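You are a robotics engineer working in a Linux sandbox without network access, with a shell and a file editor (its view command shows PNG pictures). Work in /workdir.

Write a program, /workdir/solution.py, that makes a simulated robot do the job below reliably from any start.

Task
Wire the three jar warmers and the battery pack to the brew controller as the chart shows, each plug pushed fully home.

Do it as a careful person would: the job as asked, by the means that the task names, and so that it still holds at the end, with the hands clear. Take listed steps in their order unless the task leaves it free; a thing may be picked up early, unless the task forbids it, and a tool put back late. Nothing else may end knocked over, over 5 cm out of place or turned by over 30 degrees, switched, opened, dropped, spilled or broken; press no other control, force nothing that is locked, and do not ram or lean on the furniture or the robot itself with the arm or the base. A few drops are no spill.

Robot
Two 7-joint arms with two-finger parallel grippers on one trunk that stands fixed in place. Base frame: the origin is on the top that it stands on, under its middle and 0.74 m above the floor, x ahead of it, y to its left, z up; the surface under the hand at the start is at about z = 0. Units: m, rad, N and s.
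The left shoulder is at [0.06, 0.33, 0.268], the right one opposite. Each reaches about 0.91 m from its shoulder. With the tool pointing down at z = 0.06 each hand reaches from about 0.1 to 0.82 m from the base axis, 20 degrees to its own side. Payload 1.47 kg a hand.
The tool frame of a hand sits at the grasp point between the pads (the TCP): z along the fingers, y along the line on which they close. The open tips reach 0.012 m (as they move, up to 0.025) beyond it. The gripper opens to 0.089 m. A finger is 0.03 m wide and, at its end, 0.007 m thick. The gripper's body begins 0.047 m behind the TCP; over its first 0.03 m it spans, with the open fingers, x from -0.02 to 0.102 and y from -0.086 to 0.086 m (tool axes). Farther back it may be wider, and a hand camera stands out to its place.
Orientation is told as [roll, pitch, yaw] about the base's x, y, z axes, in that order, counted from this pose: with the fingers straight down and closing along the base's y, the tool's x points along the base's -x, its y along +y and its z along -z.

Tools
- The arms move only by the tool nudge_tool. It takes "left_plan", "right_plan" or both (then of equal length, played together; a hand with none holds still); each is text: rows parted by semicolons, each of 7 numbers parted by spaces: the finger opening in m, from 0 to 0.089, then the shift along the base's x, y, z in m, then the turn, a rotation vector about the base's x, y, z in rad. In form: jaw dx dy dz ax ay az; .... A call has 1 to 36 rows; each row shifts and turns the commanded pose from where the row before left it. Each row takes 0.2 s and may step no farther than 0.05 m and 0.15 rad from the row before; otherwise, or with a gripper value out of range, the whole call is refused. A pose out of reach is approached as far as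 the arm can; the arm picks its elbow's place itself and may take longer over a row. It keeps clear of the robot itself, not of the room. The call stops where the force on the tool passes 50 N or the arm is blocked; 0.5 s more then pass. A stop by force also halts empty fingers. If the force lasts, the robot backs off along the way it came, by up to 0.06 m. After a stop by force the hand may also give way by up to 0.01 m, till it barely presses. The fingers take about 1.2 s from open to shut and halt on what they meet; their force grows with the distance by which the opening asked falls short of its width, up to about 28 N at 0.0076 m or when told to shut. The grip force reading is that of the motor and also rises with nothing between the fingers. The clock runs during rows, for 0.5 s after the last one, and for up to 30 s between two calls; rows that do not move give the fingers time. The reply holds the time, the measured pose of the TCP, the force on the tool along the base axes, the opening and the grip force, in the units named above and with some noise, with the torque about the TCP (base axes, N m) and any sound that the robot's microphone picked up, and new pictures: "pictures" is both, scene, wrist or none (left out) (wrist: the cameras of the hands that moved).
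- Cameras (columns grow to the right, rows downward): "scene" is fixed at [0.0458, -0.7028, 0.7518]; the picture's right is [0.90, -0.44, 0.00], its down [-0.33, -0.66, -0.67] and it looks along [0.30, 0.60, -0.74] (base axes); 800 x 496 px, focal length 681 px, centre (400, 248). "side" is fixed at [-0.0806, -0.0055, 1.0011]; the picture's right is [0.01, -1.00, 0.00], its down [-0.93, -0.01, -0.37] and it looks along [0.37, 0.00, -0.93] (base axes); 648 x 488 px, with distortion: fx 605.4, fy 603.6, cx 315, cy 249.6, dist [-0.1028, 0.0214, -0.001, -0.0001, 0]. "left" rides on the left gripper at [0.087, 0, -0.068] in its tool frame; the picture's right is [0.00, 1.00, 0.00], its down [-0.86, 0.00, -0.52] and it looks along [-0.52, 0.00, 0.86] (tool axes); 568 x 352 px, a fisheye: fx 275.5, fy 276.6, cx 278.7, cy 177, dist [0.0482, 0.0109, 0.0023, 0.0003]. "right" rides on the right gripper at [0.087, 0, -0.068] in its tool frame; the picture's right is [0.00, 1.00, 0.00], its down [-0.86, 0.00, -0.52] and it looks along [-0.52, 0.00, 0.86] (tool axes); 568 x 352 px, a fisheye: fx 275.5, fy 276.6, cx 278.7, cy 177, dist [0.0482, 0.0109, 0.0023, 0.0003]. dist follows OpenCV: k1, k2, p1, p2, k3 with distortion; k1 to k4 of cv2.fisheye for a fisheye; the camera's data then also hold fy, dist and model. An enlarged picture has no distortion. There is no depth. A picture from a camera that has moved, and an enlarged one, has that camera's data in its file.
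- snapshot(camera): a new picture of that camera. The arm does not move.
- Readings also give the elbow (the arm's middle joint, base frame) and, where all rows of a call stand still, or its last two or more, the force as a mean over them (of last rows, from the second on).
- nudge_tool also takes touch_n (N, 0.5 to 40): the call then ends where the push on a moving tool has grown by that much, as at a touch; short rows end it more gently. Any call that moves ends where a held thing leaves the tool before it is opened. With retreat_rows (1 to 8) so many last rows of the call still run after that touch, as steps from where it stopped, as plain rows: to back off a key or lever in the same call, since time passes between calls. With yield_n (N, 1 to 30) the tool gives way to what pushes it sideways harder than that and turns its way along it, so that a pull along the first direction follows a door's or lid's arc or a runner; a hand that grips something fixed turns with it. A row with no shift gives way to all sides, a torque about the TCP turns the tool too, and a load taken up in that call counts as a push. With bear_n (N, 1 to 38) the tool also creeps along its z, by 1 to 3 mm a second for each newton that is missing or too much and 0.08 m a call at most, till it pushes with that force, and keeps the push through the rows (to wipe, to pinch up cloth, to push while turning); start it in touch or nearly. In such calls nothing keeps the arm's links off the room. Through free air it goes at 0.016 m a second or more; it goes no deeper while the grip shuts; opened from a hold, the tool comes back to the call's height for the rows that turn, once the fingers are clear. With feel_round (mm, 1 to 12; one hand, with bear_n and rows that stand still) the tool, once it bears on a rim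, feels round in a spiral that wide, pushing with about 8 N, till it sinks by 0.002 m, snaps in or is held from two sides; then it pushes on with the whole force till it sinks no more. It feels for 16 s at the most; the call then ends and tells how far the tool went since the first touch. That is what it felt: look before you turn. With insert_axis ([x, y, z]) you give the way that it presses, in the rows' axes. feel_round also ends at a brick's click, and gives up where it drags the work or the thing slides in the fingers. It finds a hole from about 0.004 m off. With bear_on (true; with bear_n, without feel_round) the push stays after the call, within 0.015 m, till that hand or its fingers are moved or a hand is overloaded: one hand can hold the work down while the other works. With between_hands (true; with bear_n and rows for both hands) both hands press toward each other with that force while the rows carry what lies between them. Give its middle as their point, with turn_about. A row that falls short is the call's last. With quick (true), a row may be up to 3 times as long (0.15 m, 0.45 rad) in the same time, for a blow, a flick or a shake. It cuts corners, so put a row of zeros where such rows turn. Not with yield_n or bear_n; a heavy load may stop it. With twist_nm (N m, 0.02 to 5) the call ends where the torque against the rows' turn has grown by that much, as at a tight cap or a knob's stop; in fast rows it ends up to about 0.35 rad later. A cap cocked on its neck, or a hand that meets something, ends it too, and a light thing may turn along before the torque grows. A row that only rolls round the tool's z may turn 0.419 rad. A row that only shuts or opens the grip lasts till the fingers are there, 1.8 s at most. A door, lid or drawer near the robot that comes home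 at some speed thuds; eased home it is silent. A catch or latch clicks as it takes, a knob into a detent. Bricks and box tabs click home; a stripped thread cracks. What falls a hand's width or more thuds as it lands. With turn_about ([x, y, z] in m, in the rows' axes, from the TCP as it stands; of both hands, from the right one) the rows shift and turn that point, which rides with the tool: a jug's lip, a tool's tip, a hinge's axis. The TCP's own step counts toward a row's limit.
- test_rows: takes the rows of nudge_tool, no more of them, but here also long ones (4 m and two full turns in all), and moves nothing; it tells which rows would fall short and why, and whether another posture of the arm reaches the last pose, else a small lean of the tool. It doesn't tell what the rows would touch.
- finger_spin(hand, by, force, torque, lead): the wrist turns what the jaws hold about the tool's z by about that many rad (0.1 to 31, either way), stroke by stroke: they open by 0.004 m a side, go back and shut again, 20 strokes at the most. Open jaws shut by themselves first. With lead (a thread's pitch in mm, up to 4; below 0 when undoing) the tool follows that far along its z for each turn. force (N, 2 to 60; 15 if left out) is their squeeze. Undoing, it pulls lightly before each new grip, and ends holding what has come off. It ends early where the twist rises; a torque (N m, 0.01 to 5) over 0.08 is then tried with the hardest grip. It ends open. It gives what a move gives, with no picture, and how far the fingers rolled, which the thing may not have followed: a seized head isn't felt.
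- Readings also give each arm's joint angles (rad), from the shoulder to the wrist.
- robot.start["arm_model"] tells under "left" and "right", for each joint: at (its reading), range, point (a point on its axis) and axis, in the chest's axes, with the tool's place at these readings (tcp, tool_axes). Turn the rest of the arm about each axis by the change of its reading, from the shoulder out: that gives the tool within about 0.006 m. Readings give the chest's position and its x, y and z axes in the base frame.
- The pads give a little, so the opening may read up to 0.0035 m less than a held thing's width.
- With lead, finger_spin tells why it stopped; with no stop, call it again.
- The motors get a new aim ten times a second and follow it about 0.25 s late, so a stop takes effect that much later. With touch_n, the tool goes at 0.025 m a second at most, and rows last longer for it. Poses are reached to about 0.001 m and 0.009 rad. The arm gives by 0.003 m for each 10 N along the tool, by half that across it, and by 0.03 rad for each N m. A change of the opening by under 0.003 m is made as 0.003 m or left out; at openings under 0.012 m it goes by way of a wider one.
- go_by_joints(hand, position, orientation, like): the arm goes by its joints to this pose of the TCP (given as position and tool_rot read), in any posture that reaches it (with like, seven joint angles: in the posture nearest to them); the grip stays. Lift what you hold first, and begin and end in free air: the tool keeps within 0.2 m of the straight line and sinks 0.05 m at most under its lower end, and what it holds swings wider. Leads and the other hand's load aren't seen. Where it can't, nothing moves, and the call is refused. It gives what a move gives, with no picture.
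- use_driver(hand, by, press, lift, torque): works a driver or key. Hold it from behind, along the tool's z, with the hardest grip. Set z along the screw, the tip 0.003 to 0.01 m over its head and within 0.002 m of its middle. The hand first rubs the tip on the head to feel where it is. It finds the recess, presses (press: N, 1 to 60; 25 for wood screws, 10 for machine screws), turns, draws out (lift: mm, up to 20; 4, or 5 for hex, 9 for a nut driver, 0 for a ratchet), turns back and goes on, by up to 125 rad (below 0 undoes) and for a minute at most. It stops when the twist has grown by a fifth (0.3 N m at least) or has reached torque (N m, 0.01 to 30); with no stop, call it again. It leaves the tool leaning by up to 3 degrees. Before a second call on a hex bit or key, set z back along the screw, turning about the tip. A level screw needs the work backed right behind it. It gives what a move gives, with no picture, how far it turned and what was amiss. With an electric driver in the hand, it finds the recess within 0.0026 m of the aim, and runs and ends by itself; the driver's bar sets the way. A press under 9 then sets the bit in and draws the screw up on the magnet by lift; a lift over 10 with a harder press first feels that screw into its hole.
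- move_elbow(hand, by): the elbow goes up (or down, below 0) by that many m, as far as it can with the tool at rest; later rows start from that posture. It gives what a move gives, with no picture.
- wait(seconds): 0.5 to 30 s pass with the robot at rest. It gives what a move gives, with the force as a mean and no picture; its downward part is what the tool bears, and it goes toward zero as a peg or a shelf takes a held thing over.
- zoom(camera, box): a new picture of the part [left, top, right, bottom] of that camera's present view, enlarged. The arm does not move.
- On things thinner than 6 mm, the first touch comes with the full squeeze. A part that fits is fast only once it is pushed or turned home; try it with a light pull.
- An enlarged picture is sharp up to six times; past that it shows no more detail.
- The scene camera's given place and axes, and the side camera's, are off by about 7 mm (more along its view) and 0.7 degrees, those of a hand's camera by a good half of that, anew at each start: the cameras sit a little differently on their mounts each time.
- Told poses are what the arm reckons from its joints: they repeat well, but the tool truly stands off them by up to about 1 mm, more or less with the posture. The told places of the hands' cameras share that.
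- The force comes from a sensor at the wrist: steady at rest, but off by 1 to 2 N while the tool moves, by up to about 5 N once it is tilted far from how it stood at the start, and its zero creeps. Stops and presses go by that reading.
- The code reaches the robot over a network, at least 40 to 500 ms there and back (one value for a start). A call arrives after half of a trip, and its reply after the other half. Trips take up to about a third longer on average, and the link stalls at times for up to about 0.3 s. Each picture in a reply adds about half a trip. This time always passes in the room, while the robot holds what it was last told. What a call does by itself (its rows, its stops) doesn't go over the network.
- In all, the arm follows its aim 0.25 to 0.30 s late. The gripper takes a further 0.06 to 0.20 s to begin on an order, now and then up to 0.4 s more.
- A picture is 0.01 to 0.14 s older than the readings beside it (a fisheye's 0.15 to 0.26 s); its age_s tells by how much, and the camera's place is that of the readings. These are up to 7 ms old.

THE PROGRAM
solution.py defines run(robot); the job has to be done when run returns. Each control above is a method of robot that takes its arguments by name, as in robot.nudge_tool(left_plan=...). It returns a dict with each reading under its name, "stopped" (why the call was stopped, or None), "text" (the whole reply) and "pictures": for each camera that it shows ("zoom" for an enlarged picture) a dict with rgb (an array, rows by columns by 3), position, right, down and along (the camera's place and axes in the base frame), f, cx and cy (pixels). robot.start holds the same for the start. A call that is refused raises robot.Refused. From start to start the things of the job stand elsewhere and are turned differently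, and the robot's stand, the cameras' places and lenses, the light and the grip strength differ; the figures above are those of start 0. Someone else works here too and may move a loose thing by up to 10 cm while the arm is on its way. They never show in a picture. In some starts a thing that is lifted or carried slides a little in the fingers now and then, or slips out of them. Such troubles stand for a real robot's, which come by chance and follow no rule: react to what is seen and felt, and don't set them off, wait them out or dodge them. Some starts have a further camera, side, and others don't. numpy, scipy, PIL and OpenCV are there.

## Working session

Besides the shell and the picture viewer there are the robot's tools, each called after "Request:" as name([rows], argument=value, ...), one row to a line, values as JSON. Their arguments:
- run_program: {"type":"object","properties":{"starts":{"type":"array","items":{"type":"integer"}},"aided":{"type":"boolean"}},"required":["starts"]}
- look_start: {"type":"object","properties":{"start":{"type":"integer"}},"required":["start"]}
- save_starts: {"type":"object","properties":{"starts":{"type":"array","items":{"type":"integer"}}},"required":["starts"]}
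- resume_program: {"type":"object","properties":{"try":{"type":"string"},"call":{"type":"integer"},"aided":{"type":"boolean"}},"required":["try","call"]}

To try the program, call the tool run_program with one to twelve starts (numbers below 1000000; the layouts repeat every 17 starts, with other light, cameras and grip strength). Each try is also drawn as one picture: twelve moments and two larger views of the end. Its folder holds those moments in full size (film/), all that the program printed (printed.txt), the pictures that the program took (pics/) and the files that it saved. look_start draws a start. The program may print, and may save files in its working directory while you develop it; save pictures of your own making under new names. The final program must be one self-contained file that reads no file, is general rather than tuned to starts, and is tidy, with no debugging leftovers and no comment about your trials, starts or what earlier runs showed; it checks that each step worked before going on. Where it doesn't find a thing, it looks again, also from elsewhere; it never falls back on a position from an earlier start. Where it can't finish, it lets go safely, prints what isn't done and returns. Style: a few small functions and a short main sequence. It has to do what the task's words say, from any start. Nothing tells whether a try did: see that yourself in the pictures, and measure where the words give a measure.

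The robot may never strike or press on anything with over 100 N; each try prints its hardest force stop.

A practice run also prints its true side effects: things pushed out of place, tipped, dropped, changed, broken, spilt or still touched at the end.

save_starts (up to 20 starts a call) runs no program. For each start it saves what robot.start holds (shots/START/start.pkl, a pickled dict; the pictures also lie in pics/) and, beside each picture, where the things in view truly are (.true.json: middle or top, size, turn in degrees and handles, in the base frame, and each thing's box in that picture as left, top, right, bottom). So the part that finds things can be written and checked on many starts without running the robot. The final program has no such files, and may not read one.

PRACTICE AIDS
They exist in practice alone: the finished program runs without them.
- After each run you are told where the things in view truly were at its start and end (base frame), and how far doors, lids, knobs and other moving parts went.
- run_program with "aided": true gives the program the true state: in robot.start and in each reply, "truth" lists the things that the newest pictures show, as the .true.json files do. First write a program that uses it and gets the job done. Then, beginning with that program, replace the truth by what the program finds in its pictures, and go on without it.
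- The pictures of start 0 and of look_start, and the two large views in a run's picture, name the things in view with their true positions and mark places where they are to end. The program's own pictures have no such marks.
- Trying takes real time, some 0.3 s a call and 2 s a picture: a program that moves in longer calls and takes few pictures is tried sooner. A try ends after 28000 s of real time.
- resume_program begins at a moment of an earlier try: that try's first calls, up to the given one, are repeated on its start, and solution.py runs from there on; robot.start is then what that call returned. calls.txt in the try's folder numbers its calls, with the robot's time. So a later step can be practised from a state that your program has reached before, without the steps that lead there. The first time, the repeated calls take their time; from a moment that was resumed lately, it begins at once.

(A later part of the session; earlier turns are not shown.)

```bash
cd /workdir && cat src/a_core.py src/b_calib.py
```

```text
"""Wire the jar warmers and the battery pack to the brew controller as the chart shows."""
import functools
from dataclasses import dataclass

import cv2
import numpy as np
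from scipy.ndimage import map_coordinates, median_filter
from scipy.optimize import least_squares
from scipy.spatial.distance import cdist
from scipy.spatial.transform import Rotation

UP = np.array([0.0, 0.0, 1.0])
TOOL_DOWN = np.diag([-1.0, 1.0, -1.0])
SHOULDER = np.array([0.06, 0.33, 0.268])
CAMERA_IN_TOOL = np.array([0.087, 0.0, -0.068])
CAMERA_PITCH = 0.545          # angle between the fingers and the hand camera's axis


class Trouble(Exception):
    """A step did not work."""


def unit(v):
    return v / np.linalg.norm(v, axis=-1, keepdims=True)


def turn(vector):
    return Rotation.from_rotvec(vector).as_matrix()


def heading(angle):
    return np.array([np.cos(angle), np.sin(angle), 0.0])


def wrap(angle):
    return (angle + np.pi) % (2 * np.pi) - np.pi


def attitude(angles):
    """Tool axes for [roll, pitch, yaw]."""
    return Rotation.from_euler("xyz", angles).as_matrix() @ TOOL_DOWN


# ---------------------------------------------------------------- cameras

class View:
    """A picture with its camera model, corrected by the camera's mount (turn, shift) and colour gain."""

    def __init__(self, picture, mount=np.zeros(6), gain=np.ones(3)):
        self.picture = picture
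        self.rgb = np.float32(picture["rgb"] * gain)
        told = np.column_stack([picture["right"], picture["down"], picture["along"]])
        told = Rotation.from_matrix(told).as_matrix()
        self.axes = told @ turn(mount[:3])
        self.origin = np.asarray(picture["position"]) + told @ mount[3:]
        self.focal = np.array([picture["f"], picture.get("fy", picture["f"])])
        self.centre = np.array([picture["cx"], picture["cy"]]) - 0.5
        self.fisheye = picture["dist"] if picture.get("model") == "fisheye" else None

    def _stretch(self, angle):
        return 1 + sum(k * angle ** (2 * i + 2) for i, k in enumerate(self.fisheye))

    def pixels(self, points):
        local = (np.asarray(points) - self.origin) @ self.axes
        if self.fisheye is None:
            flat = local[..., :2] / np.maximum(local[..., 2:], 1e-4)
        else:
            radius = np.linalg.norm(local[..., :2], axis=-1, keepdims=True) + 1e-12
            angle = np.arctan2(radius, local[..., 2:])
            flat = local[..., :2] / radius * angle * self._stretch(angle)
        return flat * self.focal + self.centre

    def rays(self, pixels):
        flat = (np.asarray(pixels, float) - self.centre) / self.focal
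        depth = np.ones_like(flat[..., :1])
        if self.fisheye is not None:
            radius = angle = np.linalg.norm(flat, axis=-1, keepdims=True) + 1e-12
            for _ in range(8):
                angle = radius / self._stretch(angle)
            flat, depth = flat / radius * np.sin(angle), np.cos(angle)
        return unit(np.concatenate([flat, depth], -1)) @ self.axes.T

    def sample(self, points):
        """The colours at which a grid of points appears; black outside the picture."""
        at = np.clip(self.pixels(points), -9, 9999).astype(np.float32)
        return cv2.remap(self.rgb, at[..., 0], at[..., 1], cv2.INTER_LINEAR)


# ---------------------------------------------------------------- arms

class Hand:
    """One arm, with the pose last commanded and the last readings."""

    def __init__(self, robot, name):
        self.robot, self.name = robot, name
        self.side = 1 if name == "left" else -1
        self.mount, self.gain = np.zeros(6), np.ones(3)
        self.lens = View(robot.start["pictures"][name])
        self.angles, self.held = np.zeros(3), None
        self.read(robot.start, adopt=True)
        self.jaw = min(self.width, 0.089)

    def read(self, reply, adopt=False):
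        self.measured = np.array(reply[self.name + "_position"])
        self.axes = attitude(reply[self.name + "_tool_rot"])
        self.width = reply[self.name + "_gripper_width"]
        self.force = np.array(reply[self.name + "_contact_force"])
        if adopt:
            self.position = self.measured
            self.angles = self.angles + wrap(np.array(reply[self.name + "_tool_rot"]) - self.angles)

    def go(self, position=None, angles=None, jaw=None, **options):
        return move([(self, position, angles, jaw)], **options)

    def grip(self, held):
        """Shut the fingers on a plug that is to sit in them as `held`."""
        self.go(jaw=0)
        if abs(self.width - BODY[held.colour][held.quarters()]) > 0.003:
            raise Trouble("the plug was not gripped")
        self.held = held

    def pose_for(self, held, plug):
        """The pose at which a plug that sits in the tool as `held` stands as `plug`, the wrist short of its stop."""
        axes = plug.axes @ held.axes.T
        position, angles = plug.front - axes @ held.front, Rotation.from_matrix(axes @ TOOL_DOWN).as_euler("xyz")
        stop = np.arctan2(position[1] - SHOULDER[1] * self.side, position[0] - SHOULDER[0])
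        angles[2] = stop + self.side * (self.side * (angles[2] - stop) % (2 * np.pi))
        return position, angles

    def can_reach(self, *poses):
        """Whether the arm can go through these poses from where it is."""
        rows, path = [], [(self.position, self.angles), *poses]
        for start, end in zip(path, path[1:]):
            rows += rows_between(start, end, self.jaw, 4 + int(abs(end[1] - start[1]).max() * 2), eased=False)
        text = self.robot.test_rows(**{self.name + "_plan": "; ".join(rows)})["text"]
        return "short" not in text

    def rest(self):
        """To the waiting place, with the elbow up and the wrist free to turn either way."""
        self.position, self.angles = waiting(self)
        self.read(self.robot.go_by_joints(hand=self.name, position=self.position.tolist(), orientation=self.angles.tolist(),
                                          like=[0.1, -0.7, 0, 2.3, 0, 1.55, -1.45]), adopt=True)

    def look(self, point=None, field=0.62):
        """An enlarged picture round a point, field rad to each side."""
        self.lens = View(self.lens.picture | self.camera_pose(), self.mount)
        height, width = self.lens.rgb.shape[:2]
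        half = min(field * self.lens.focal[0], height / 2)
        middle = self.lens.centre if point is None else self.lens.pixels(point)
        x, y = np.clip(middle, half, [width - half, height - half])
        box = [int(x - half), int(y - half), int(x + half), int(y + half)]
        return View(self.robot.zoom(camera=self.name, box=box)["pictures"]["zoom"], self.mount, self.gain)

    def camera_pose(self):
        right, down, along = (self.axes @ turn([0, -CAMERA_PITCH, 0]) @ turn(UP * np.pi / 2)).T
        return dict(position=self.measured + self.axes @ CAMERA_IN_TOOL, right=right, down=down, along=along)


def waiting(hand):
    return np.array([0.33, 0.3 * hand.side, 0.36]), UP * hand.side * np.pi / 2


def rows_between(start, end, jaw, count, eased=True):
    """Rows from one pose to another, easing in and out so that a hanging plug stays still."""
    share = np.linspace(0, 1, count + 1)
    if eased and count > 3:
        share = share - np.sin(2 * np.pi * share) / (2 * np.pi)
    places, angles = (a + np.outer(share, b - a) for a, b in zip(start, end))
    turns = Rotation.from_euler("xyz", angles)
    rows = np.hstack([np.diff(places, axis=0), (turns[1:] * turns[:-1].inv()).as_rotvec()])
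    return [" ".join(f"{v:.5f}" for v in (jaw, *row)) for row in rows]


def move(goals, seconds=0.0, **options):
    """Take hands together to their goals (hand, position, angles, jaw); None keeps a value."""
    goals = [(hand, hand.position if p is None else np.array(p, float),
              hand.angles if a is None else np.array(a, float), hand.jaw if j is None else j)
             for hand, p, a, j in goals]
    need = max(max(np.linalg.norm(p - hand.position) / 0.024, np.linalg.norm(a - hand.angles) / 0.065)
               for hand, p, a, _ in goals)
    count = int(np.ceil(max(need, seconds / 0.2, 1)))
    plans = {hand.name + "_plan": rows_between((hand.position, hand.angles), (p, a), j, count, eased=not options)
             for hand, p, a, j in goals}
    for first in range(0, count, 36):
        reply = goals[0][0].robot.nudge_tool(
            **{key: "; ".join(rows[first:first + 36]) for key, rows in plans.items()}, **options)
        if reply["stopped"]:
            break
    short = False
    for hand, p, a, j in goals:
        hand.position, hand.angles, hand.jaw = p, a, j
        hand.read(reply)
        astray = max(np.linalg.norm(hand.measured - p), 0.1 * np.abs(hand.axes - attitude(a)).max())
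        hand.read(reply, adopt=astray > 0.002 or bool(reply["stopped"]))
        short |= astray > 0.01
    if short and not options:
        raise Trouble(f"a hand fell short of its goal ({reply['stopped']})")
    return reply


def camera_over(eye, target, yaw):
    """The tool pose that puts the hand camera at eye, tipped toward target in the plane of that yaw."""
    sight = np.asarray(target, float) - eye
    angles = np.array([0, CAMERA_PITCH - np.arctan2(sight @ heading(yaw), -sight[2]), yaw])
    return eye - attitude(angles) @ CAMERA_IN_TOOL, angles


# ---------------------------------------------------------------- maps and calibration

class Patch:
    """A level rectangle of the room as a picture: up is the direction `facing`, as a reader sees it."""

    def __init__(self, middle, facing, depth, width, step):
        self.step, self.shape = step, (int(depth / step), int(width / step))
        self.right, self.down = heading(facing - np.pi / 2) * step, -heading(facing) * step
        self.corner = middle - (self.right * (self.shape[1] - 1) + self.down * (self.shape[0] - 1)) / 2
        self.points = self.place(np.dstack(np.meshgrid(np.arange(self.shape[1]), np.arange(self.shape[0]))))

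    def place(self, pixels):
        pixels = np.asarray(pixels, float)
        return self.corner + pixels[..., :1] * self.right + pixels[..., 1:] * self.down


def unhidden(view, points):
    """Which points are inside the picture and clear of the open fingers."""
    at = view.pixels(points)
    inside = ((at > 2) & (at < np.array(view.rgb.shape[1::-1]) - 3)).all(-1)
    across, down = np.moveaxis((at - view.centre) / view.focal, -1, 0)
    return inside & ((down < 0.15) | (np.abs(across) < 0.3))


def grey(rgb):
    return rgb.astype(np.float32).mean(-1)


def blur(image, sigma):
    return cv2.GaussianBlur(image.astype(np.float32), (0, 0), sigma)


def coloured(rgb, colour):
    """How much each pixel is of a lead's colour or of the table's: above 0 where it is."""
    red, green, blue = np.moveaxis(blur(rgb, 0.7) + 8, -1, 0)
    cool, ruddy = (blue - red) / (blue + red), (red - green) / (red + green)
    tests = dict(red=(ruddy - (green - blue) / (green + blue) - 0.125,), blue=(cool - 0.08,),
                 white=(cool + 0.135, 0.12 - cool, 0.3 * np.log(blue / 115)),
                 wood=(-0.15 - cool, 0.25 - ruddy, 0.3 * np.log(red / 50)))
    return np.min(tests[colour], 0)


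def balance(views):
    """The gain that gives the table top its usual colour in a camera's views."""
    points = Patch(np.array([0.2, 0, 0]), 0, 0.4, 0.9, 0.01).points
    return np.array(PAINT["wood"]) / np.median(np.vstack([view.sample(points)[unhidden(view, points)] for view in views]), 0)


def meet(origins, rays, weights=None):
    """The point nearest to rays (..., view, 3) and each ray's miss, as an angle."""
    across = np.eye(3) - rays[..., :, None] * rays[..., None, :]
    if weights is not None:
        across = across * weights[..., None, None]
    point = np.linalg.solve(across.sum(-3) + 1e-9 * np.eye(3), (across @ origins[..., None]).sum(-3))[..., 0]
    return point, (across @ unit(point[..., None, :] - origins)[..., None])[..., 0]


def peak(scores):
    """The highest score and its place (column, row), to a fraction of a pixel."""
    row, column = np.array(np.unravel_index(scores[1:-1, 1:-1].argmax(), np.array(scores.shape) - 2)) + 1
    lines = scores[row, column - 1:column + 2], scores[row - 1:row + 2, column]
    shift = [np.clip((a - c) / min(2 * (a - 2 * b + c), -1e-9), -0.5, 0.5) for a, b, c in lines]
    return scores[row, column], np.array([column, row]) + shift


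def track_corners(views, half=9, reach=18):
    """Pixels (corner, view, 2) of corners followed through the views, NaN where not found."""
    patch = Patch(np.array([0.29, -0.04, 0.025]), 0, 0.42, 0.8, 0.0008)
    maps = [blur(np.sqrt(grey(view.sample(patch.points))), 0.8) for view in views]
    tracks, wide = [], half + reach
    for source, origin in zip(maps, views):
        mask = cv2.erode(unhidden(origin, patch.points).astype(np.uint8), np.ones((2 * wide + 1,) * 2), borderValue=0)
        for x, y in cv2.goodFeaturesToTrack(source, 70, 0.03, 12, mask=mask, blockSize=9)[:, 0].astype(int):
            mark = source[y - half:y + half + 1, x - half:x + half + 1]
            found = np.full((len(views), 2), np.nan)
            for k, view in enumerate(views):
                area = maps[k][y - wide:y + wide + 1, x - wide:x + wide + 1]
                score, at = peak(cv2.matchTemplate(area, mark, cv2.TM_CCOEFF_NORMED))
                point = patch.place(at + [x - reach, y - reach])
                if score > 0.88 and unhidden(view, point):
                    found[k] = view.pixels(point)
            if np.isfinite(found[:, 0]).sum() >= 3:
                tracks.append(found)
    return np.array(tracks)


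def fit_mounts(views, owners):
    """How each hand's camera sits off its told place, from things seen in many views."""
    tracks = track_corners(views)
    seen = np.isfinite(tracks[..., 0]).astype(float)
    local = np.stack([view.rays(np.nan_to_num(tracks[:, k])) @ view.axes for k, view in enumerate(views)], 1)
    axes, origins = np.array([view.axes for view in views]), np.array([view.origin for view in views])

    def misses(mounts):
        each = mounts.reshape(-1, 6)[owners]
        rays = np.einsum("vij,nvj->nvi", axes @ turn(each[:, :3]), local)
        return meet(origins + np.einsum("vij,vj->vi", axes, each[:, 3:]), rays, seen)[1]

    mounts = np.zeros(12)
    for tolerance in (0.006, 0.003, 0.002):
        mounts = least_squares(lambda m: np.append(misses(m)[seen > 0], m * 0.05), mounts,
                               loss="cauchy", f_scale=tolerance / 3, x_scale=0.005).x
        for _ in range(3):
            miss = np.linalg.norm(misses(mounts), axis=2)
            seen[(miss > tolerance) & (miss == miss.max(1, keepdims=True))] = 0
        seen[seen.sum(1) < 3] = 0
    if min(seen[:, owners == k].sum() for k in (0, 1)) < 100:
        raise Trouble("too few marks were seen to calibrate the hand cameras")
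    return mounts.reshape(-1, 6)
```

```bash
cd /workdir && cat src/c_devices.py src/d_chart.py src/e_plugs.py src/f_survey.py
```

```text
# ---------------------------------------------------------------- devices

PAINT = dict(wood=(150, 120, 86), case=(55, 62, 58), red=(190, 75, 65), blue=(85, 115, 190),
             white=(190, 190, 180), text=(125, 130, 125))
RINGS = dict(red=(7.3, 7.3), blue=(5.3, 5.3), white=(14.0, 6.5))


@dataclass
class Face:
    """A device's top in mm, x to the right and y to the back: boxes (paint, x, y, width, depth), sockets."""
    height: float
    boxes: tuple
    sockets: dict


CONTROLLER = Face(0.032, (("case", 21, 21.6, 246, 58), ("red", -51, 0, 94, 12), ("blue", 51, 0, 94, 12),
                          ("white", 123, 0, 37.5, 12)),
                  {("red", 1): (-83, 35.2), ("red", 2): (-51, 35.2), ("red", 3): (-19, 35.2),
                   ("blue", 1): (19, 35.2), ("blue", 2): (51, 35.2), ("blue", 3): (83, 35.2),
                   ("white", 0): (123, 35.2)})
WARMER = Face(0.028, (("case", 0, 7.5, 88, 54), ("red", -22, 0, 38, 9.5), ("blue", 22, 0, 38, 9.5),
                      ("text", 0, -12.7, 56, 11.5)), {("red", 0): (-22, 16.7), ("blue", 0): (22, 16.7)})
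BATTERY = Face(0.034, (("case", 30, 16.5, 106, 52), ("white", 0, 0, 41, 13), ("text", 50, 27, 58, 6)),
               {("white", 0): (0, 23.8)})


@dataclass
class Device:
    face: Face
    origin: np.ndarray
    facing: float
    sockets: dict = None

    def spot(self, right, back):
        return self.origin + (heading(self.facing - np.pi / 2) * right + heading(self.facing) * back) / 1000

    def outside(self, points, box):
        """How far points lie outside one of the face's boxes, in mm."""
        offset = (points - self.spot(*box[1:3])) * 1000
        return np.maximum(abs(offset @ heading(self.facing - np.pi / 2)) - box[3] / 2,
                          abs(offset @ heading(self.facing)) - box[4] / 2)


def composite(views, points):
    """One map from many views: at each point a colour of middling brightness, so that glare drops out."""
    maps = np.array([view.sample(points) for view in views], np.float32)
    bright = np.where([unhidden(view, points) for view in views], maps.sum(-1), np.inf)
    rank = (np.isfinite(bright).sum(0) * 0.4).astype(int)
    choice = np.take_along_axis(np.argsort(bright, 0), rank[None], 0)
    return np.take_along_axis(maps, choice[..., None], 0)[0]


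def tints(rgb):
    """Colour apart from brightness, which counts for little."""
    red, green, blue = np.moveaxis(rgb.astype(np.float32) + 10, -1, 0)
    total = red + green + blue
    return np.dstack([(red - blue) / total, (red - green) / total, 0.07 * np.log(total)])


def likeness(image, face, facing, step):
    """For each pixel of a map, how well the face fits with the middle of its case there."""
    device, case = Device(face, np.zeros(3), facing), face.boxes[0]
    points = Patch(device.spot(*case[1:3]), 0, case[4] / 1000 + 0.02, case[3] / 1000 + 0.016, step).points
    model = np.full(points.shape, PAINT["wood"], np.float32)
    for box in face.boxes:
        model[device.outside(points, box) < 0] = PAINT[box[0]]
    rows, columns = np.array(model.shape[:2]) // 2
    padded = cv2.copyMakeBorder(image, rows, rows, columns, columns, cv2.BORDER_REPLICATE)
    return cv2.matchTemplate(tints(padded), tints(model), cv2.TM_CCOEFF_NORMED)[:image.shape[0], :image.shape[1]]


def locate_socket(views, guess, facing, colour):
    """The middle of a socket: its light ring is sought in each view and the lines of sight meet."""
    half = np.array(RINGS[colour]) / 2
    model = Patch(np.zeros(3), 0, (half[1] + 2.5) / 500, (half[0] + 2.5) / 500, 0.00025)
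    across, back = abs(model.points[..., 1]) * 1000, abs(model.points[..., 0]) * 1000
    off = np.maximum(across - half[0], back - half[1]) if colour == "white" else np.hypot(across, back) - half[0]
    ring = (np.exp(-(off / 0.7) ** 2) - 0.25 * (off < 0)).astype(np.float32)
    patch = Patch(guess, facing, model.shape[0] * model.step + 0.017, model.shape[1] * model.step + 0.017, model.step)
    sights = []
    for view in views:
        score, at = peak(cv2.matchTemplate(grey(view.sample(patch.points)), ring, cv2.TM_CCOEFF_NORMED))
        if score > 0.55 and unhidden(view, guess):
            sights.append((view.origin, unit(patch.place(at + (np.array(ring.shape[::-1]) - 1) / 2) - view.origin)))
    while len(sights) >= 3:
        point, miss = meet(*map(np.array, zip(*sights)))
        miss = np.linalg.norm(miss, axis=1)
        if miss.max() < 0.003 and abs(point[2] - guess[2]) < 0.006:
            return point
        del sights[miss.argmax()]
    raise Trouble(f"a {colour} socket was not seen clearly")


def find_devices(views):
    """The controller, the battery pack and the three warmers, with their sockets."""
    patch = Patch(np.array([0.33, -0.05, 0.031]), 0, 0.42, 0.86, 0.0015)
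    image, free = composite(views, patch.points), np.ones(patch.shape, bool)
    facings, devices = np.radians(np.arange(-12, 13, 1.5)), []
    for face, count in ((CONTROLLER, 1), (BATTERY, 1), (WARMER, 3)):
        scores = np.array([likeness(image, face, facing, patch.step) for facing in facings])
        for _ in range(count):
            k, row, column = np.unravel_index((scores * free).argmax(), scores.shape)
            device = Device(face, np.append(patch.points[row, column, :2], face.height), facings[k])
            device.origin = device.spot(*-np.array(face.boxes[0][1:3]))
            free &= device.outside(patch.points, face.boxes[0]) > 35
            device.sockets = {key: locate_socket(views, device.spot(*at), device.facing, key[0])
                              for key, at in face.sockets.items()}
            device.origin += np.mean([device.sockets[key] - device.spot(*at) for key, at in face.sockets.items()], 0)
            devices.append(device)
    return devices


# ---------------------------------------------------------------- chart

def words(ink, gap):
    """The words of a line of print (ink from 0 to 1), left to right, each cut to its outline."""
    columns = np.flatnonzero(ink.max(0) > 0.5)
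    found = []
    for run in np.split(columns, np.flatnonzero(np.diff(columns) > gap) + 1) if len(columns) else ():
        word = ink[:, run[0]:run[-1] + 1]
        rows = np.flatnonzero(word.max(1) > 0.5)
        found.append(word[rows[0]:rows[-1] + 1])
    return found


def resemblance(word, views, device, right, back, height):
    """How well a word matches what is printed, height mm tall, at a spot on a device."""
    rows = 24
    columns = rows * word.shape[1] / word.shape[0]
    step = height / 1000 / rows
    points = Patch(device.spot(right, back), device.facing, (rows + 16) * step, (1.15 * columns + 24) * step, step).points
    models = [blur(np.pad(cv2.resize(word, (int(columns * stretch), rows)), ((0, 0), (4, 4))), 0.8)
              for stretch in np.arange(0.85, 1.16, 0.03)]
    maps = [blur(grey(view.sample(points)), 0.8) for view in views]
    return max(cv2.matchTemplate(image, model, cv2.TM_CCOEFF_NORMED).max() for image in maps for model in models)


def chart_rows(rgb, colour):
    """For each lead of a colour drawn on the chart: the name to its left and the number to its right."""
    _, labels, stats, _ = cv2.connectedComponentsWithStats((coloured(rgb, colour) > 0).astype(np.uint8))
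    rows = []
    for k in np.flatnonzero(stats[1:, cv2.CC_STAT_WIDTH] > 50) + 1:
        y, x = np.nonzero(labels == k)
        slope, length = np.polyfit(x, y, 1)[0], np.ptp(x)
        level = y - slope * (x - x.mean())
        if not (4 < length / np.ptp(level) < 11 and np.mean(abs(x - x.mean()) > 0.31 * length) > 0.5):
            continue
        along, down = np.meshgrid(np.arange(-2.4, 1.8, 0.004) * length, np.arange(-0.08, 0.08, 0.004) * length)
        line = cv2.remap(grey(rgb), np.float32(x.mean() + along), np.float32(level.mean() + slope * along + down), 2)
        ink = np.clip(1.4 * (1 - line / np.percentile(line, 80)), 0, 1)
        left, right = words(ink[:, along[0] < -0.55 * length], 9), words(ink[:, along[0] > 0.55 * length], 9)
        if min(len(left), len(right)) >= 2:
            rows.append((left[-2], right[1]))
    return rows


def pair_off(words_read, views, spots):
    """For each word the index of the spot where it is printed, if all fit clearly."""
    table = np.array([[resemblance(word, views, *spot) for spot in spots] for word in words_read])
    if len(table) != len(spots) or len(set(table.argmax(1))) < len(spots) or table.max(1).min() < 0.75:
        raise Trouble("the chart could not be read")
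    return table.argmax(1)


def read_chart(view, views, controller, warmers):
    """The wires that the chart asks for: (colour, warmer, number of the controller's socket)."""
    names = [(warmer, 0, -12.5, 11.5) for warmer in warmers]
    wires = []
    for colour in ("red", "blue"):
        digits = [(controller, CONTROLLER.sockets[colour, n][0], 14.5, 13) for n in (1, 2, 3)]
        rows = chart_rows(np.ascontiguousarray(view.rgb[::-1, ::-1]), colour)
        wires += [(colour, warmers[k], n + 1) for k, n in zip(pair_off([row[0] for row in rows], views, names),
                                                             pair_off([row[1] for row in rows], views, digits))]
    return wires


# ---------------------------------------------------------------- plugs

BODY = dict(red=(0.013, 0.013, 0.028), blue=(0.013, 0.013, 0.028), white=(0.018, 0.011, 0.027))
ROUNDING = 0.0025
ON_TABLE = np.array([0.01, 0.0003, 0.01, 0.01, 0.3, 0.01])
PIN = dict(red=0.009, blue=0.014, white=0.009)
EDGES = np.array([np.roll([a, b, t], k + 1) for k in range(3) for a in (-1, 1) for b in (-1, 1)
                  for t in np.linspace(-0.99, 0.99, 9 if k == 2 else 4)])


@dataclass
class Plug:
    """A plug: the middle of its body's front, and its axes (across, through, toward the tip) as columns."""
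    colour: str
    front: np.ndarray
    axes: np.ndarray

    def along(self, distance):
        return self.front + self.axes[:, 2] * distance

    def moved(self, change):
        """Shifted and turned about its middle, in its own axes."""
        axes = self.axes @ turn(change[3:])
        return Plug(self.colour, self.along(-0.014) + self.axes @ change[:3] + axes[:, 2] * 0.014, axes)

    def quarters(self):
        """For a plug in a tool's frame: 0 if the fingers are on its sides, 1 if on its faces."""
        return int(abs(self.axes[1, 1]) > 0.7)

    def carried(self, position, axes):
        """From a tool's frame into the base frame."""
        return Plug(self.colour, position + axes @ self.front, axes @ self.axes)

    def outline(self, view):
        """Pixels along the body's edges, and which of them lie on its outline, clear of cable and pin."""
        half = np.array(BODY[self.colour]) / 2
        local = EDGES * (half - ROUNDING) - UP * half[2]
        sight = (view.origin - self.front) @ self.axes - local
        rim = ((sight * EDGES > 0) & (abs(EDGES) == 1)).sum(1) == 1
        aside = abs((local * unit(np.cross(sight, UP))).sum(1))
        rim &= (EDGES[:, 2] > -1) | (aside > 0.0035)
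        rim &= (EDGES[:, 2] < 1) | (aside > (0.006 if self.colour == "white" else 0.0025))
        return view.pixels(self.front + local @ self.axes.T), rim


def disc(size):
    return cv2.getStructuringElement(cv2.MORPH_ELLIPSE, (size, size))


def edge_distance(view, shape):
    """For each pixel, how far it lies outside the parts where shape is above 0, as an angle."""
    mask = np.uint8(cv2.resize(shape, None, fx=2, fy=2) > 0)
    outside, inside = (cv2.distanceTransform(m, cv2.DIST_L2, 5) for m in (1 - mask, mask))
    return cv2.resize(outside - inside + mask - 0.5, shape.shape[::-1], interpolation=cv2.INTER_AREA) / 2 / view.focal[0]


def fit_plug(views, shapes, guess, doubt, rolls=(0,)):
    """The plug pose whose outline fits the shapes in the views, and the share of the outline that does.

    doubt tells how far the guess may be off along and about each of its axes."""
    fields = [edge_distance(view, shape) * np.linalg.norm(guess.front - view.origin) for view, shape in zip(views, shapes)]

    def misses(change):
        found = []
        for view, field in zip(views, fields):
            at, rim = guess.moved(change).outline(view)
            found.append(np.where(rim, map_coordinates(field, at.T[::-1], float, order=1, mode="nearest") + ROUNDING, np.nan))
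        return np.concatenate(found)

    def residuals(change, scale):
        miss = np.nan_to_num(misses(change)) / scale
        return np.append(np.sign(miss) * np.sqrt(np.log1p(miss ** 2)), change / doubt)

    fits = []
    for roll in rolls:
        change = np.array([0, 0, 0, 0, 0, roll], float)
        for scale in (0.003, 0.0012, 0.0005):
            result = least_squares(residuals, change, x_scale=[0.001] * 3 + [0.06] * 3, args=(scale,), max_nfev=25)
            change = result.x
        fits.append((result.cost, tuple(change)))
    change = np.array(min(fits)[1])
    miss = misses(change)
    return guess.moved(change), np.mean(abs(miss[np.isfinite(miss)]) < 0.0009)


def lying_plugs(view, colour, devices):
    """The plugs of a colour that lie on the table, each with whether its lead lies uncovered."""
    patch = Patch(np.array([0.33, view.origin[1], 0.007]), 0, 0.72, 0.7, 0.001)
    rgb, seen = view.sample(patch.points), unhidden(view, patch.points)
    for device in devices:
        lifted = patch.points + (view.origin - patch.points) * (device.origin[2] - 0.007) / (view.origin[2] - 0.007)
        seen &= device.outside(lifted, device.face.boxes[0]) > 2
    mask, wood = np.uint8((coloured(rgb, colour) > 0) & seen), coloured(rgb, "wood") > 0
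    leads = cv2.connectedComponents(mask)[1]
    count, blobs = cv2.connectedComponents(cv2.morphologyEx(mask, cv2.MORPH_OPEN, disc(9)))
    found = []
    for k in range(1, count):
        blob = np.uint8(blobs == k)
        middle, size, angle = cv2.minAreaRect(cv2.findNonZero(blob))
        around = cv2.dilate(blob, disc(19)) > cv2.dilate(blob, disc(5))
        if not (9 < min(size) < 28 and 21 < max(size) < 55 and wood[around].mean() > 0.45):
            continue
        middle, way = patch.place(middle), heading(-np.radians(angle) - np.pi / 2 * (size[0] > size[1]))
        lead = leads[blob > 0][0]
        offsets = patch.points[leads == lead] - middle
        cable = offsets[(np.linalg.norm(offsets, axis=1) < 0.05) & (abs(offsets @ np.cross(UP, way)) < 0.012)] @ way
        way *= -np.sign(np.sum(cable[abs(cable) > 0.022]) or 1)
        front = middle * [1, 1, 0] + way * 0.013 + UP * BODY[colour][1] / 2
        guess = Plug(colour, front, np.column_stack([np.cross(UP, way), UP, way]))
        plug, fit = fit_plug([view], [coloured(view.rgb, colour)], guess, ON_TABLE)
        if fit > 0.6:
            found.append((plug, lead))
    return [(plug, sum(other == lead for _, other in found) == 2) for plug, lead in found]


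# ---------------------------------------------------------------- survey

# Camera place, point looked at and yaw for the left hand; the right hand's are their mirror images.
SURVEY = (((0.44, 0.15, 0.40), (0.28, 0.15, 0), np.pi), ((0.31, 0.17, 0.36), (0.31, 0.0, 0), np.pi / 2),
          ((0.33, 0.12, 0.45), (0.33, 0.16, 0), np.pi / 2), ((0.27, 0.15, 0.27), (0.27, 0.08, 0), np.pi / 2),
          ((0.13, 0.14, 0.37), (0.32, 0.14, 0), 0), ((0.15, 0.14, 0.22), (0.31, 0.14, 0), 0))


def survey(hands, middle):
    """Look at the table from all sides of a line y = middle and calibrate the hand cameras."""
    views = []
    for eye, target, yaw in SURVEY:
        move([(hand, *camera_over(*np.array([eye, target]) * [1, hand.side, 1] + [0, middle, 0], yaw * hand.side), 0.089)
              for hand in hands])
        views += [hand.look() for hand in hands]
    views = [View(view.picture) for view in views]
    owners = np.arange(len(views)) % 2
    for k, (hand, mount) in enumerate(zip(hands, fit_mounts(views, owners))):
        hand.mount, hand.gain = mount, balance(views[k::2])
    return [View(view.picture, hands[k].mount, hands[k].gain) for view, k in zip(views, owners)]


def study_chart(hands, views, controller, warmers):
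    """Read the chart behind the warmers, from other places if need be."""
    hand, middle = hands[0], np.mean([warmer.origin for warmer in warmers], 0)
    hands[1].rest()
    for back, aside in ((0.09, 0), (0.12, -0.07), (0.12, 0.07), (0.16, 0), (0.05, 0)):
        hand.go(*camera_over(middle + [-back, aside, 0.3], middle + [0.24, aside, 0.15], 0))
        try:
            return read_chart(hand.look(), views, controller, warmers)
        except Trouble as trouble:
            print(trouble)
    raise Trouble("the chart could not be read")
```

```bash
cd /workdir && cat src/g_room.py src/h_pick.py src/i_hang.py src/j_plug.py
```

```text
# ---------------------------------------------------------------- room for the hand

TIP = np.array([0.015, 0, 0.025])     # a corner of the nearly shut fingers in the tool frame
LEAN = 0.58                           # between the fingers and a plug that is held for plugging in
HULL = np.array([(x, y * side, z, radius) for side in (1, -1) for x, y, z, radius in (     # balls that cover the hand
    (-11.5, 11, 21, 3.5), (11.5, 11, 21, 3.5), (-8, 14.5, 9, 7), (8, 14.5, 9, 7), (-8, 14.5, -3, 7), (8, 14.5, -3, 7),
    (0, 20, -22, 15), (0, 46, -40, 14), (4, 27, -75, 30), (0, 15, -120, 40), (0, 0, -180, 45), (0, 0, -250, 55),
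    (89, 0, -80, 21), (62, 0, -102, 12), (-40, 0, -100, 20))]) / 1000
ROBOT_POSTS = [(0, 0, 0.055, 0.11), (0.055, 0, 0.035, 0.11), (-0.03, 0, 0.04, 0.5), (0.06, 0.33, 0.075, 0.4),
               (0.06, -0.33, 0.075, 0.4)]


def post(point, radius, top):
    return (*point[:2], radius, top)


def fixed_posts(warmers):
    """Upright posts (x, y, radius, top) that cover the robot's feet, the jars and the chart leaning behind them."""
    posts = list(ROBOT_POSTS)
    for warmer in warmers:
        posts.append(post(warmer.spot(0, 72), 0.031, 0.105))
        posts += [post(warmer.spot(right, 172 + 0.45 * top), 0.02, top / 1000 + 0.015)
                  for right in range(-100, 101, 20) for top in range(0, 271, 30)]
    return posts


def hull(pose):
    return pose[0] + HULL[:, :3] @ attitude(pose[1]).T


def clearance(pose, posts):
    """How near the hand comes to the posts."""
    balls, posts = hull(pose), np.array(posts)
    beside = np.linalg.norm(balls[:, None, :2] - posts[:, :2], axis=2) - posts[:, 2]
    return (np.hypot(np.maximum(beside, 0), np.maximum(balls[:, 2:] - posts[:, 3], 0)) - HULL[:, 3:]).min()


def withdraw(room, hand):
    """Go to the waiting place by way of the point that leaves most room to the posts and the other hand."""
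    other = room.other(hand)
    others, start, end = hull((other.position, other.angles)), (hand.position, hand.angles), waiting(hand)

    def room_on_way(via):
        poses = [[a + (b - a) * share for a, b in zip(*leg)] for leg in ((start, via), (via, end))
                 for share in np.linspace(0.2, 1, 7)]
        return min(min(clearance(pose, room.posts) * 2, (cdist(hull(pose), others) - HULL[:, 3] - HULL[:, 3:]).min())
                   for pose in poses)

    shifts = [np.array([x, y * hand.side, z]) for x in (-0.06, -0.02, 0.03) for y in (-0.04, 0, 0.05, 0.1, 0.16)
              for z in (0.14, 0.22)]
    shift = max(shifts, key=lambda s: min(room_on_way((hand.position + s, hand.angles)), 0.07) - 0.02 * np.linalg.norm(s))
    hand.go(hand.position + shift, seconds=2)
    hand.go(*end)


def grip(colour, lean, front, quarters=0):
    """A plug in the tool frame, its tip leaning toward the camera and the fingers on its sides or faces."""
    return Plug(colour, front, turn([0, lean, 0]) @ turn(UP * (quarters - 1) * np.pi / 2))


def plugging_grip(colour, quarters=0):
    """The grip that leaves the front of a plug standing out past the fingertips."""
    return grip(colour, LEAN, TIP * [0.2, 1, 1] + turn([0, LEAN, 0]) @ UP * 0.0106, quarters)


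def upright(held, socket, yaw):
    """The tool pose at which a held plug stands home in a socket."""
    angles = np.array([0, -np.arctan2(*held.axes[::2, 2]), yaw])
    return socket - attitude(angles) @ held.front, angles


# ---------------------------------------------------------------- the order of work

@dataclass(eq=False)
class Wire:
    name: str
    colour: str
    sockets: tuple
    facing: float


@dataclass
class Step:
    """How one plug goes in: where, by which hand, at which yaw, and whether the fingers are on its faces."""
    socket: np.ndarray
    hand: Hand
    yaw: float
    quarters: int


def planner(hands, wires, posts):
    """A function that ranks the ways to go on after some wires are done: (cost of all the rest, wire, steps)."""

    @functools.cache
    def options(wire, end, hand):
        """For each swing of the hand: its cost to the arm, and the room to fixed things and to each socket's plug."""
        swings = np.radians(np.arange(0, 271, 90) if wire.colour == "white" else np.arange(-40, 91, 5))
        poses = [upright(plugging_grip(wire.colour), wire.sockets[end], wire.facing + hand.side * s) for s in swings]
        wrists = np.array([p - 0.25 * attitude(a)[:, 2] for p, a in poses]) * [1, hand.side, 1] - SHOULDER
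        free = swings - np.arctan2(wrists[:, 1], wrists[:, 0])
        stretch = np.linalg.norm(wrists, axis=1)
        costs = (abs(swings) / 2 + 2 * np.maximum(1.1 - free, 0) + 20 * np.maximum(0.65 - free, 0)
                 + 50 * np.maximum(free - 6.1, 0) + 300 * np.maximum(abs(stretch - 0.435) - 0.195, 0))
        rooms = {(other, k): np.array([clearance(pose, [post(socket, 0.008, socket[2] + 0.045)]) for pose in poses])
                 for other in wires for k, socket in enumerate(other.sockets)}
        return swings, costs, np.array([clearance(pose, posts) for pose in poses]), rooms

    def best_step(wire, end, hand, plugged, first):
        swings, costs, room, rooms = options(wire, end, hand)
        room = np.min([room] + [rooms[key] for key in plugged], 0)
        costs = costs + 1000 * np.maximum(0.002 - room, 0) + 30 * np.maximum(0.015 - room, 0)
        costs += first * np.select([swings < 0.45, abs(swings - np.pi) < 0.1], [0, 5], 99)
        swing = swings[costs.argmin()]
        quarters = round(swing / (np.pi / 2)) % 2 if wire.colour == "white" else 0
        return costs.min(), Step(wire.sockets[end], hand, wire.facing + hand.side * swing, quarters)

    @functools.cache
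    def ranking(done):
        plugged, ranked = [(wire, end) for wire in done for end in (0, 1)], []
        for wire in (wire for wire in wires if wire not in done):
            rest = ranking(done | {wire})
            later = rest[0][0] + 3 * (wire.colour == "white") if rest else 0
            for end in (0, 1):
                for first, second in (hands, hands[::-1]):
                    costs, steps = zip(best_step(wire, end, first, plugged, True),
                                       best_step(wire, 1 - end, second, plugged + [(wire, end)], False))
                    ranked.append((sum(costs) + later + 1.5 * end, wire, steps))
        return sorted(ranked, key=lambda option: option[0])

    return ranking


# ---------------------------------------------------------------- picking a lead up

def pick_pose(hand, plug, tilt):
    """The pose for gripping a lying plug with the hand tilted back over its cord, and the plug in that grip."""
    held = grip(plug.colour, np.pi / 2 - tilt, np.zeros(3))
    held.front = TIP * [-1, 1, 1] + held.axes @ [0, plug.front[2] - 0.0015, 0.03 - 0.018 * tilt]
    return hand.pose_for(held, plug), held


def finger_room(view, plug):
    """The share of bare table where the fingers come down beside a lying plug."""
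    half = BODY[plug.colour][0] / 2
    across, back = np.meshgrid(np.outer([1, -1], np.linspace(0.005, 0.018, 12) + half), np.linspace(-0.036, 0, 24))
    points = plug.front + across[..., None] * plug.axes[:, 0] + back[..., None] * plug.axes[:, 2]
    return np.mean(coloured(view.sample(points), "wood") > 0)


def pick_options(hand, view, colour, room):
    """The ways for a hand to take a lead seen in a view: (merit, hand, plug, tilt)."""
    options = []
    for plug, uncovered in lying_plugs(view, colour, room.devices):
        for tilt in (0.45, 0.26, 0.05):
            pose, _ = pick_pose(hand, plug, tilt)
            gap = clearance(pose, room.posts)
            if gap > 0.003:
                merit = uncovered + 3 * finger_room(view, plug) + min(gap, 0.03) * 30 + tilt
                options.append((merit - abs(np.hypot(*(plug.front - SHOULDER * [1, hand.side, 1])[:2]) - 0.35), hand, plug, tilt))
    return options


def find_lead(room, colour):
    """The best way to take a lead of a colour: (hand, plug, tilt). The table is searched from several places."""
    for x, y, z in ((0.31, 0.28, 0.45), (0.2, 0.2, 0.4), (0.45, 0.3, 0.4)):
        eyes = [np.array([x, room.middle + y * hand.side, z]) for hand in room.hands]
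        move([(hand, *camera_over(eye, eye * [1, 1, 0], hand.side * np.pi / 2), 0.089) for hand, eye in zip(room.hands, eyes)])
        options = [option for hand in room.hands for option in pick_options(hand, hand.look(), colour, room)]
        for _, hand, plug, tilt in sorted(options, key=lambda option: -option[0]):
            position, angles = pick_pose(hand, plug, tilt)[0]
            if hand.can_reach((position + UP * 0.2, angles), (position, angles)):
                return hand, plug, tilt
    raise Trouble(f"no {colour} lead was found within reach")


def pick(room, colour):
    """Take a lead by one plug, after a close look, and lift it clear of the table."""
    hand, plug, tilt = find_lead(room, colour)
    room.other(hand).go(*waiting(room.other(hand)))
    middle = plug.along(-0.03)
    hand.go(*camera_over(middle * [1, 1, 0] + UP * 0.26, middle, pick_pose(hand, plug, tilt)[0][1][2]))
    again = [p for p, _ in lying_plugs(hand.look(), colour, room.devices) if np.linalg.norm(p.front - plug.front) < 0.008]
    if not again:
        raise Trouble("the lead has moved")
    (position, angles), held = pick_pose(hand, again[0], tilt)
    hand.go(position + UP * 0.07, angles, BODY[colour][0] + 0.013)
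    hand.go(position + UP * 0.016, seconds=1)
    if hand.go(position, seconds=1, touch_n=8)["stopped"]:
        raise Trouble("the fingers met something on the way down")
    hand.grip(held)
    hand.go(hand.position * [1, 1, 0] + UP * 0.5, seconds=5)
    return hand


# ---------------------------------------------------------------- changing the grip

HANG = np.array([0.33, 0, 0.23])      # where a free plug is to hang
LIFT = 0.07                           # takes a hanging plug out of the way, to see what is behind it


def changed(view, before):
    """Above 0 where a view shows something that was not there before; light and shade count for little."""
    pixels = np.dstack(np.meshgrid(*map(np.arange, view.rgb.shape[1::-1]))).astype(np.float32)
    new, old = (np.log(blur(rgb, 0.8) + 20) for rgb in (view.rgb, before.sample(view.origin + view.rays(pixels) * 0.35)))
    fine_new, fine_old = (grey(image) - blur(grey(image), 4) for image in (new, old))
    shift = peak(cv2.matchTemplate(fine_old[95:-95, 95:-95], fine_new[100:-100, 100:-100], cv2.TM_CCOEFF_NORMED))[1] - 5
    old = cv2.remap(old, pixels + np.float32(shift), None, cv2.INTER_CUBIC)
    old += cv2.resize(median_filter((new - old)[4::8, 4::8], (3, 25, 1)), new.shape[1::-1])
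    allowed = 0.08 + 0.7 * np.linalg.norm(np.gradient(old, axis=(0, 1)), axis=0)
    votes = np.clip(2 * (abs(new - old) / allowed).max(-1) - 2, -1, 1)
    return cv2.morphologyEx(cv2.GaussianBlur(votes, (0, 0), 1.2, sigmaY=2.5), cv2.MORPH_CLOSE, np.ones((15, 5)))


def hanging_plug(views, shapes, colour, near):
    """The lowest plug that hangs near a point, with the share of its outline that fits."""
    span = np.arange(-0.07, 0.071, 0.002)
    points = near + np.stack(np.meshgrid(span, span, span), -1).reshape(-1, 3)
    score = -0.03 * points[:, 2]
    for view, shape in zip(views, shapes):
        distance = edge_distance(view, shape)
        for rise in (-0.007, 0.007):
            depth = -map_coordinates(distance, view.pixels(points + UP * rise).T[::-1], order=1)
            depth *= np.linalg.norm(points - view.origin, axis=1)
            score += (np.minimum(depth, 0.005) - np.maximum(depth - 0.011, 0)) / 2
    guess = Plug(colour, points[score > score.max() - 0.0003].mean(0) - UP * 0.014, TOOL_DOWN @ turn(UP * np.pi / 2))
    return fit_plug(views, shapes, guess, np.array([0.01, 0.01, 0.01, 0.3, 0.3, 10]),
                    (0, 0.5, 1) if colour != "white" else (0, 0.8, 1.6, 2.4))


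def holding(hand, point, turned=False):
    """The pose from which the lead's other plug hangs at a point; turned gives that plug most of a quarter turn."""
    angles = np.array([0, 0.52, hand.side * 2.85] if turned else [0, 1.05, hand.side * np.pi / 2])
    plug = hand.held.carried(np.zeros(3), attitude(angles))
    half_bend = np.arccos(plug.axes[2, 2]) / 2
    sag = 0.058 * (heading(angles[2]) * np.sin(half_bend) - UP * np.cos(half_bend)) - UP * 0.279
    return point - plug.along(-0.037) - sag, angles


def aside(hand):
    return HANG + [0.04, 0.13 * hand.side, 0.17], np.array([0, 1.05, hand.side * np.pi / 2])


def catch(catcher, holder, quarters):
    """Grip the plug that hangs below the holder, on its sides (quarters 0) or faces (1), ready for plugging in."""
    colour, near = holder.held.colour, HANG + UP * 0.014
    turned = colour == "white" and quarters == holder.held.quarters()
    poses = [camera_over(near - heading(yaw) * 0.18 + UP * 0.125, near - UP * 0.0, yaw)
             for yaw in (-0.6 * catcher.side, 0.2 * catcher.side)]
    holder.go(*holding(holder, HANG + UP * LIFT, turned), seconds=4.2)
    backs, views = [], []
    for pose in poses:
        catcher.go(*pose, 0.089)
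        backs.append(catcher.look(near, 0.42))
    holder.go(*holding(holder, HANG, turned), seconds=2)
    catcher.robot.wait(seconds=5)
    for pose in poses[::-1]:
        catcher.go(*pose)
        views.append(catcher.look(near, 0.42))
    plug, fit = hanging_plug(views, list(map(changed, views, backs[::-1])), colour, near)
    grips = [plugging_grip(colour, q) for q in range(4) if colour != "white" or q % 2 == quarters]
    held = max(grips, key=lambda g: np.sum(plug.axes @ g.axes.T * attitude([0, -LEAN, 0.1 * catcher.side])))
    position, angles = catcher.pose_for(held, plug)
    note_catch(catcher, colour, backs[::-1], views, plug, fit, position, angles)
    catcher.go(position - heading(angles[2]) * 0.04, angles, 0.045)
    catcher.go(position, seconds=1.2)
    catcher.grip(held)
    note_grip(catcher, 'caught')


def change_places(rising, sinking, yaw=0.0):
    """With a plug in each hand, bring the lower hand on top; the other ends at a yaw."""
    sinking.go(*aside(sinking), seconds=2)
    move([(hand, HANG + [0, 0.115 * hand.side, 0.07], UP * angle, None) for hand, angle in ((rising, 0), (sinking, yaw))])
    rising.robot.snapshot(camera='scene')
    move([(rising, *aside(rising), None), (sinking, HANG + [-0.01, 0, 0.06], [0, -LEAN, yaw], None)])


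def let_hang(hand, holder):
    """Let go of a plug once it all but hangs from the other hand."""
    holder.go(*holding(holder, HANG - UP * 0.01), seconds=2)
    hand.held = None
    hand.go(jaw=0.05)
    hand.go(hand.position + [-0.06, 0, 0.01], seconds=1.5)


# ---------------------------------------------------------------- plugging in

def press_home(hand, step):
    """Push the held plug into its socket until it snaps in."""
    position, angles = upright(hand.held, step.socket, step.yaw)
    note_grip(hand, 'hover', step.socket)
    pin = PIN[hand.held.colour]
    heard = hand.go(position, seconds=(pin + 0.003) / 0.005, touch_n=7)["text"]
    print('touched', hand.measured - position, hand.force)
    if hand.measured[2] - position[2] > pin - 0.002:
        heard += hand.go(seconds=1, bear_n=15, feel_round=4, insert_axis=[0, 0, -1])["text"]
        print('felt', hand.measured - position, hand.force)
    start = hand.position
    for depth in (0.002, 0.004, 0.006, 0.008, 0.010, 0.012, 0.014):
        if "snap" not in heard or depth < 0.005:
            reply = hand.robot.nudge_tool(**{hand.name + "_plan": "; ".join(rows_between((start, hand.angles), (start + (heading(step.yaw) * 0.27 - UP) * 0.002, hand.angles), 0, 2))})
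            heard += reply["text"]; hand.read(reply)
            print('pushed', depth, hand.measured - position, hand.force, "snap" in heard)
            hand.position = hand.position + (heading(step.yaw) * 0.27 - UP) * 0.002
            if hand.force[2] > 40: break
    hand.go(hand.measured, touch_n=40)
    note_grip(hand, 'pressed', step.socket)
    hand.held = None
    hand.go(jaw=hand.width + 0.005)
    hand.go(hand.position - heading(step.yaw) * 0.015 + UP * 0.05, seconds=1.2)


def plug_first(step, holder):
    """Plug one end in while the other hand keeps the cord above it."""
    hand = step.hand
    position, angles = upright(hand.held, step.socket, step.yaw)
    above = step.socket + [0.05, (0.04 + 0.02 * abs(step.yaw)) * holder.side, -0.075 - 0.015 * abs(step.yaw)]
    for height in (0.18, PIN[hand.held.colour] + 0.003):
        move([(hand, position + UP * height, angles, None), (holder, *holding(holder, above + UP * height), None)], seconds=3)
    hand.robot.snapshot(camera='scene')
    press_home(hand, step)


def plug_second(step):
    """Plug the other end in."""
    hand = step.hand
    position, angles = upright(hand.held, step.socket, step.yaw)
    hand.go(position + UP * 0.11, angles, seconds=4)
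    hand.go(position + UP * (PIN[hand.held.colour] + 0.003), seconds=2)
    hand.robot.snapshot(camera='scene')
    press_home(hand, step)


def connect(room, wire, steps):
    """Lay one wire."""
    first, second = steps
    quarters = {step.hand: step.quarters for step in steps}
    picker = pick(room, wire.colour)
    print('PICKER', picker.name)
    other = room.other(picker)
    catch(other, picker, quarters[other])
    change_places(other, picker)
    let_hang(picker, other)
    catch(picker, other, quarters[picker])
    if first.hand is other or abs(first.yaw) > 1:
        change_places(picker, other, first.yaw * (first.hand is other))
        if first.hand is picker:
            change_places(other, picker, first.yaw)
    plug_first(first, second.hand)
    withdraw(room, first.hand)
    plug_second(second)
    withdraw(room, second.hand)


class Room:
    """The hands, the devices, and the posts that the hands keep clear of."""

    def __init__(self, hands, devices):
        self.hands, self.devices = hands, devices
        self.posts = fixed_posts(devices[2:])
        self.middle = devices[0].origin[1] - 0.02

    def other(self, hand):
        return self.hands[hand.side > 0]
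```

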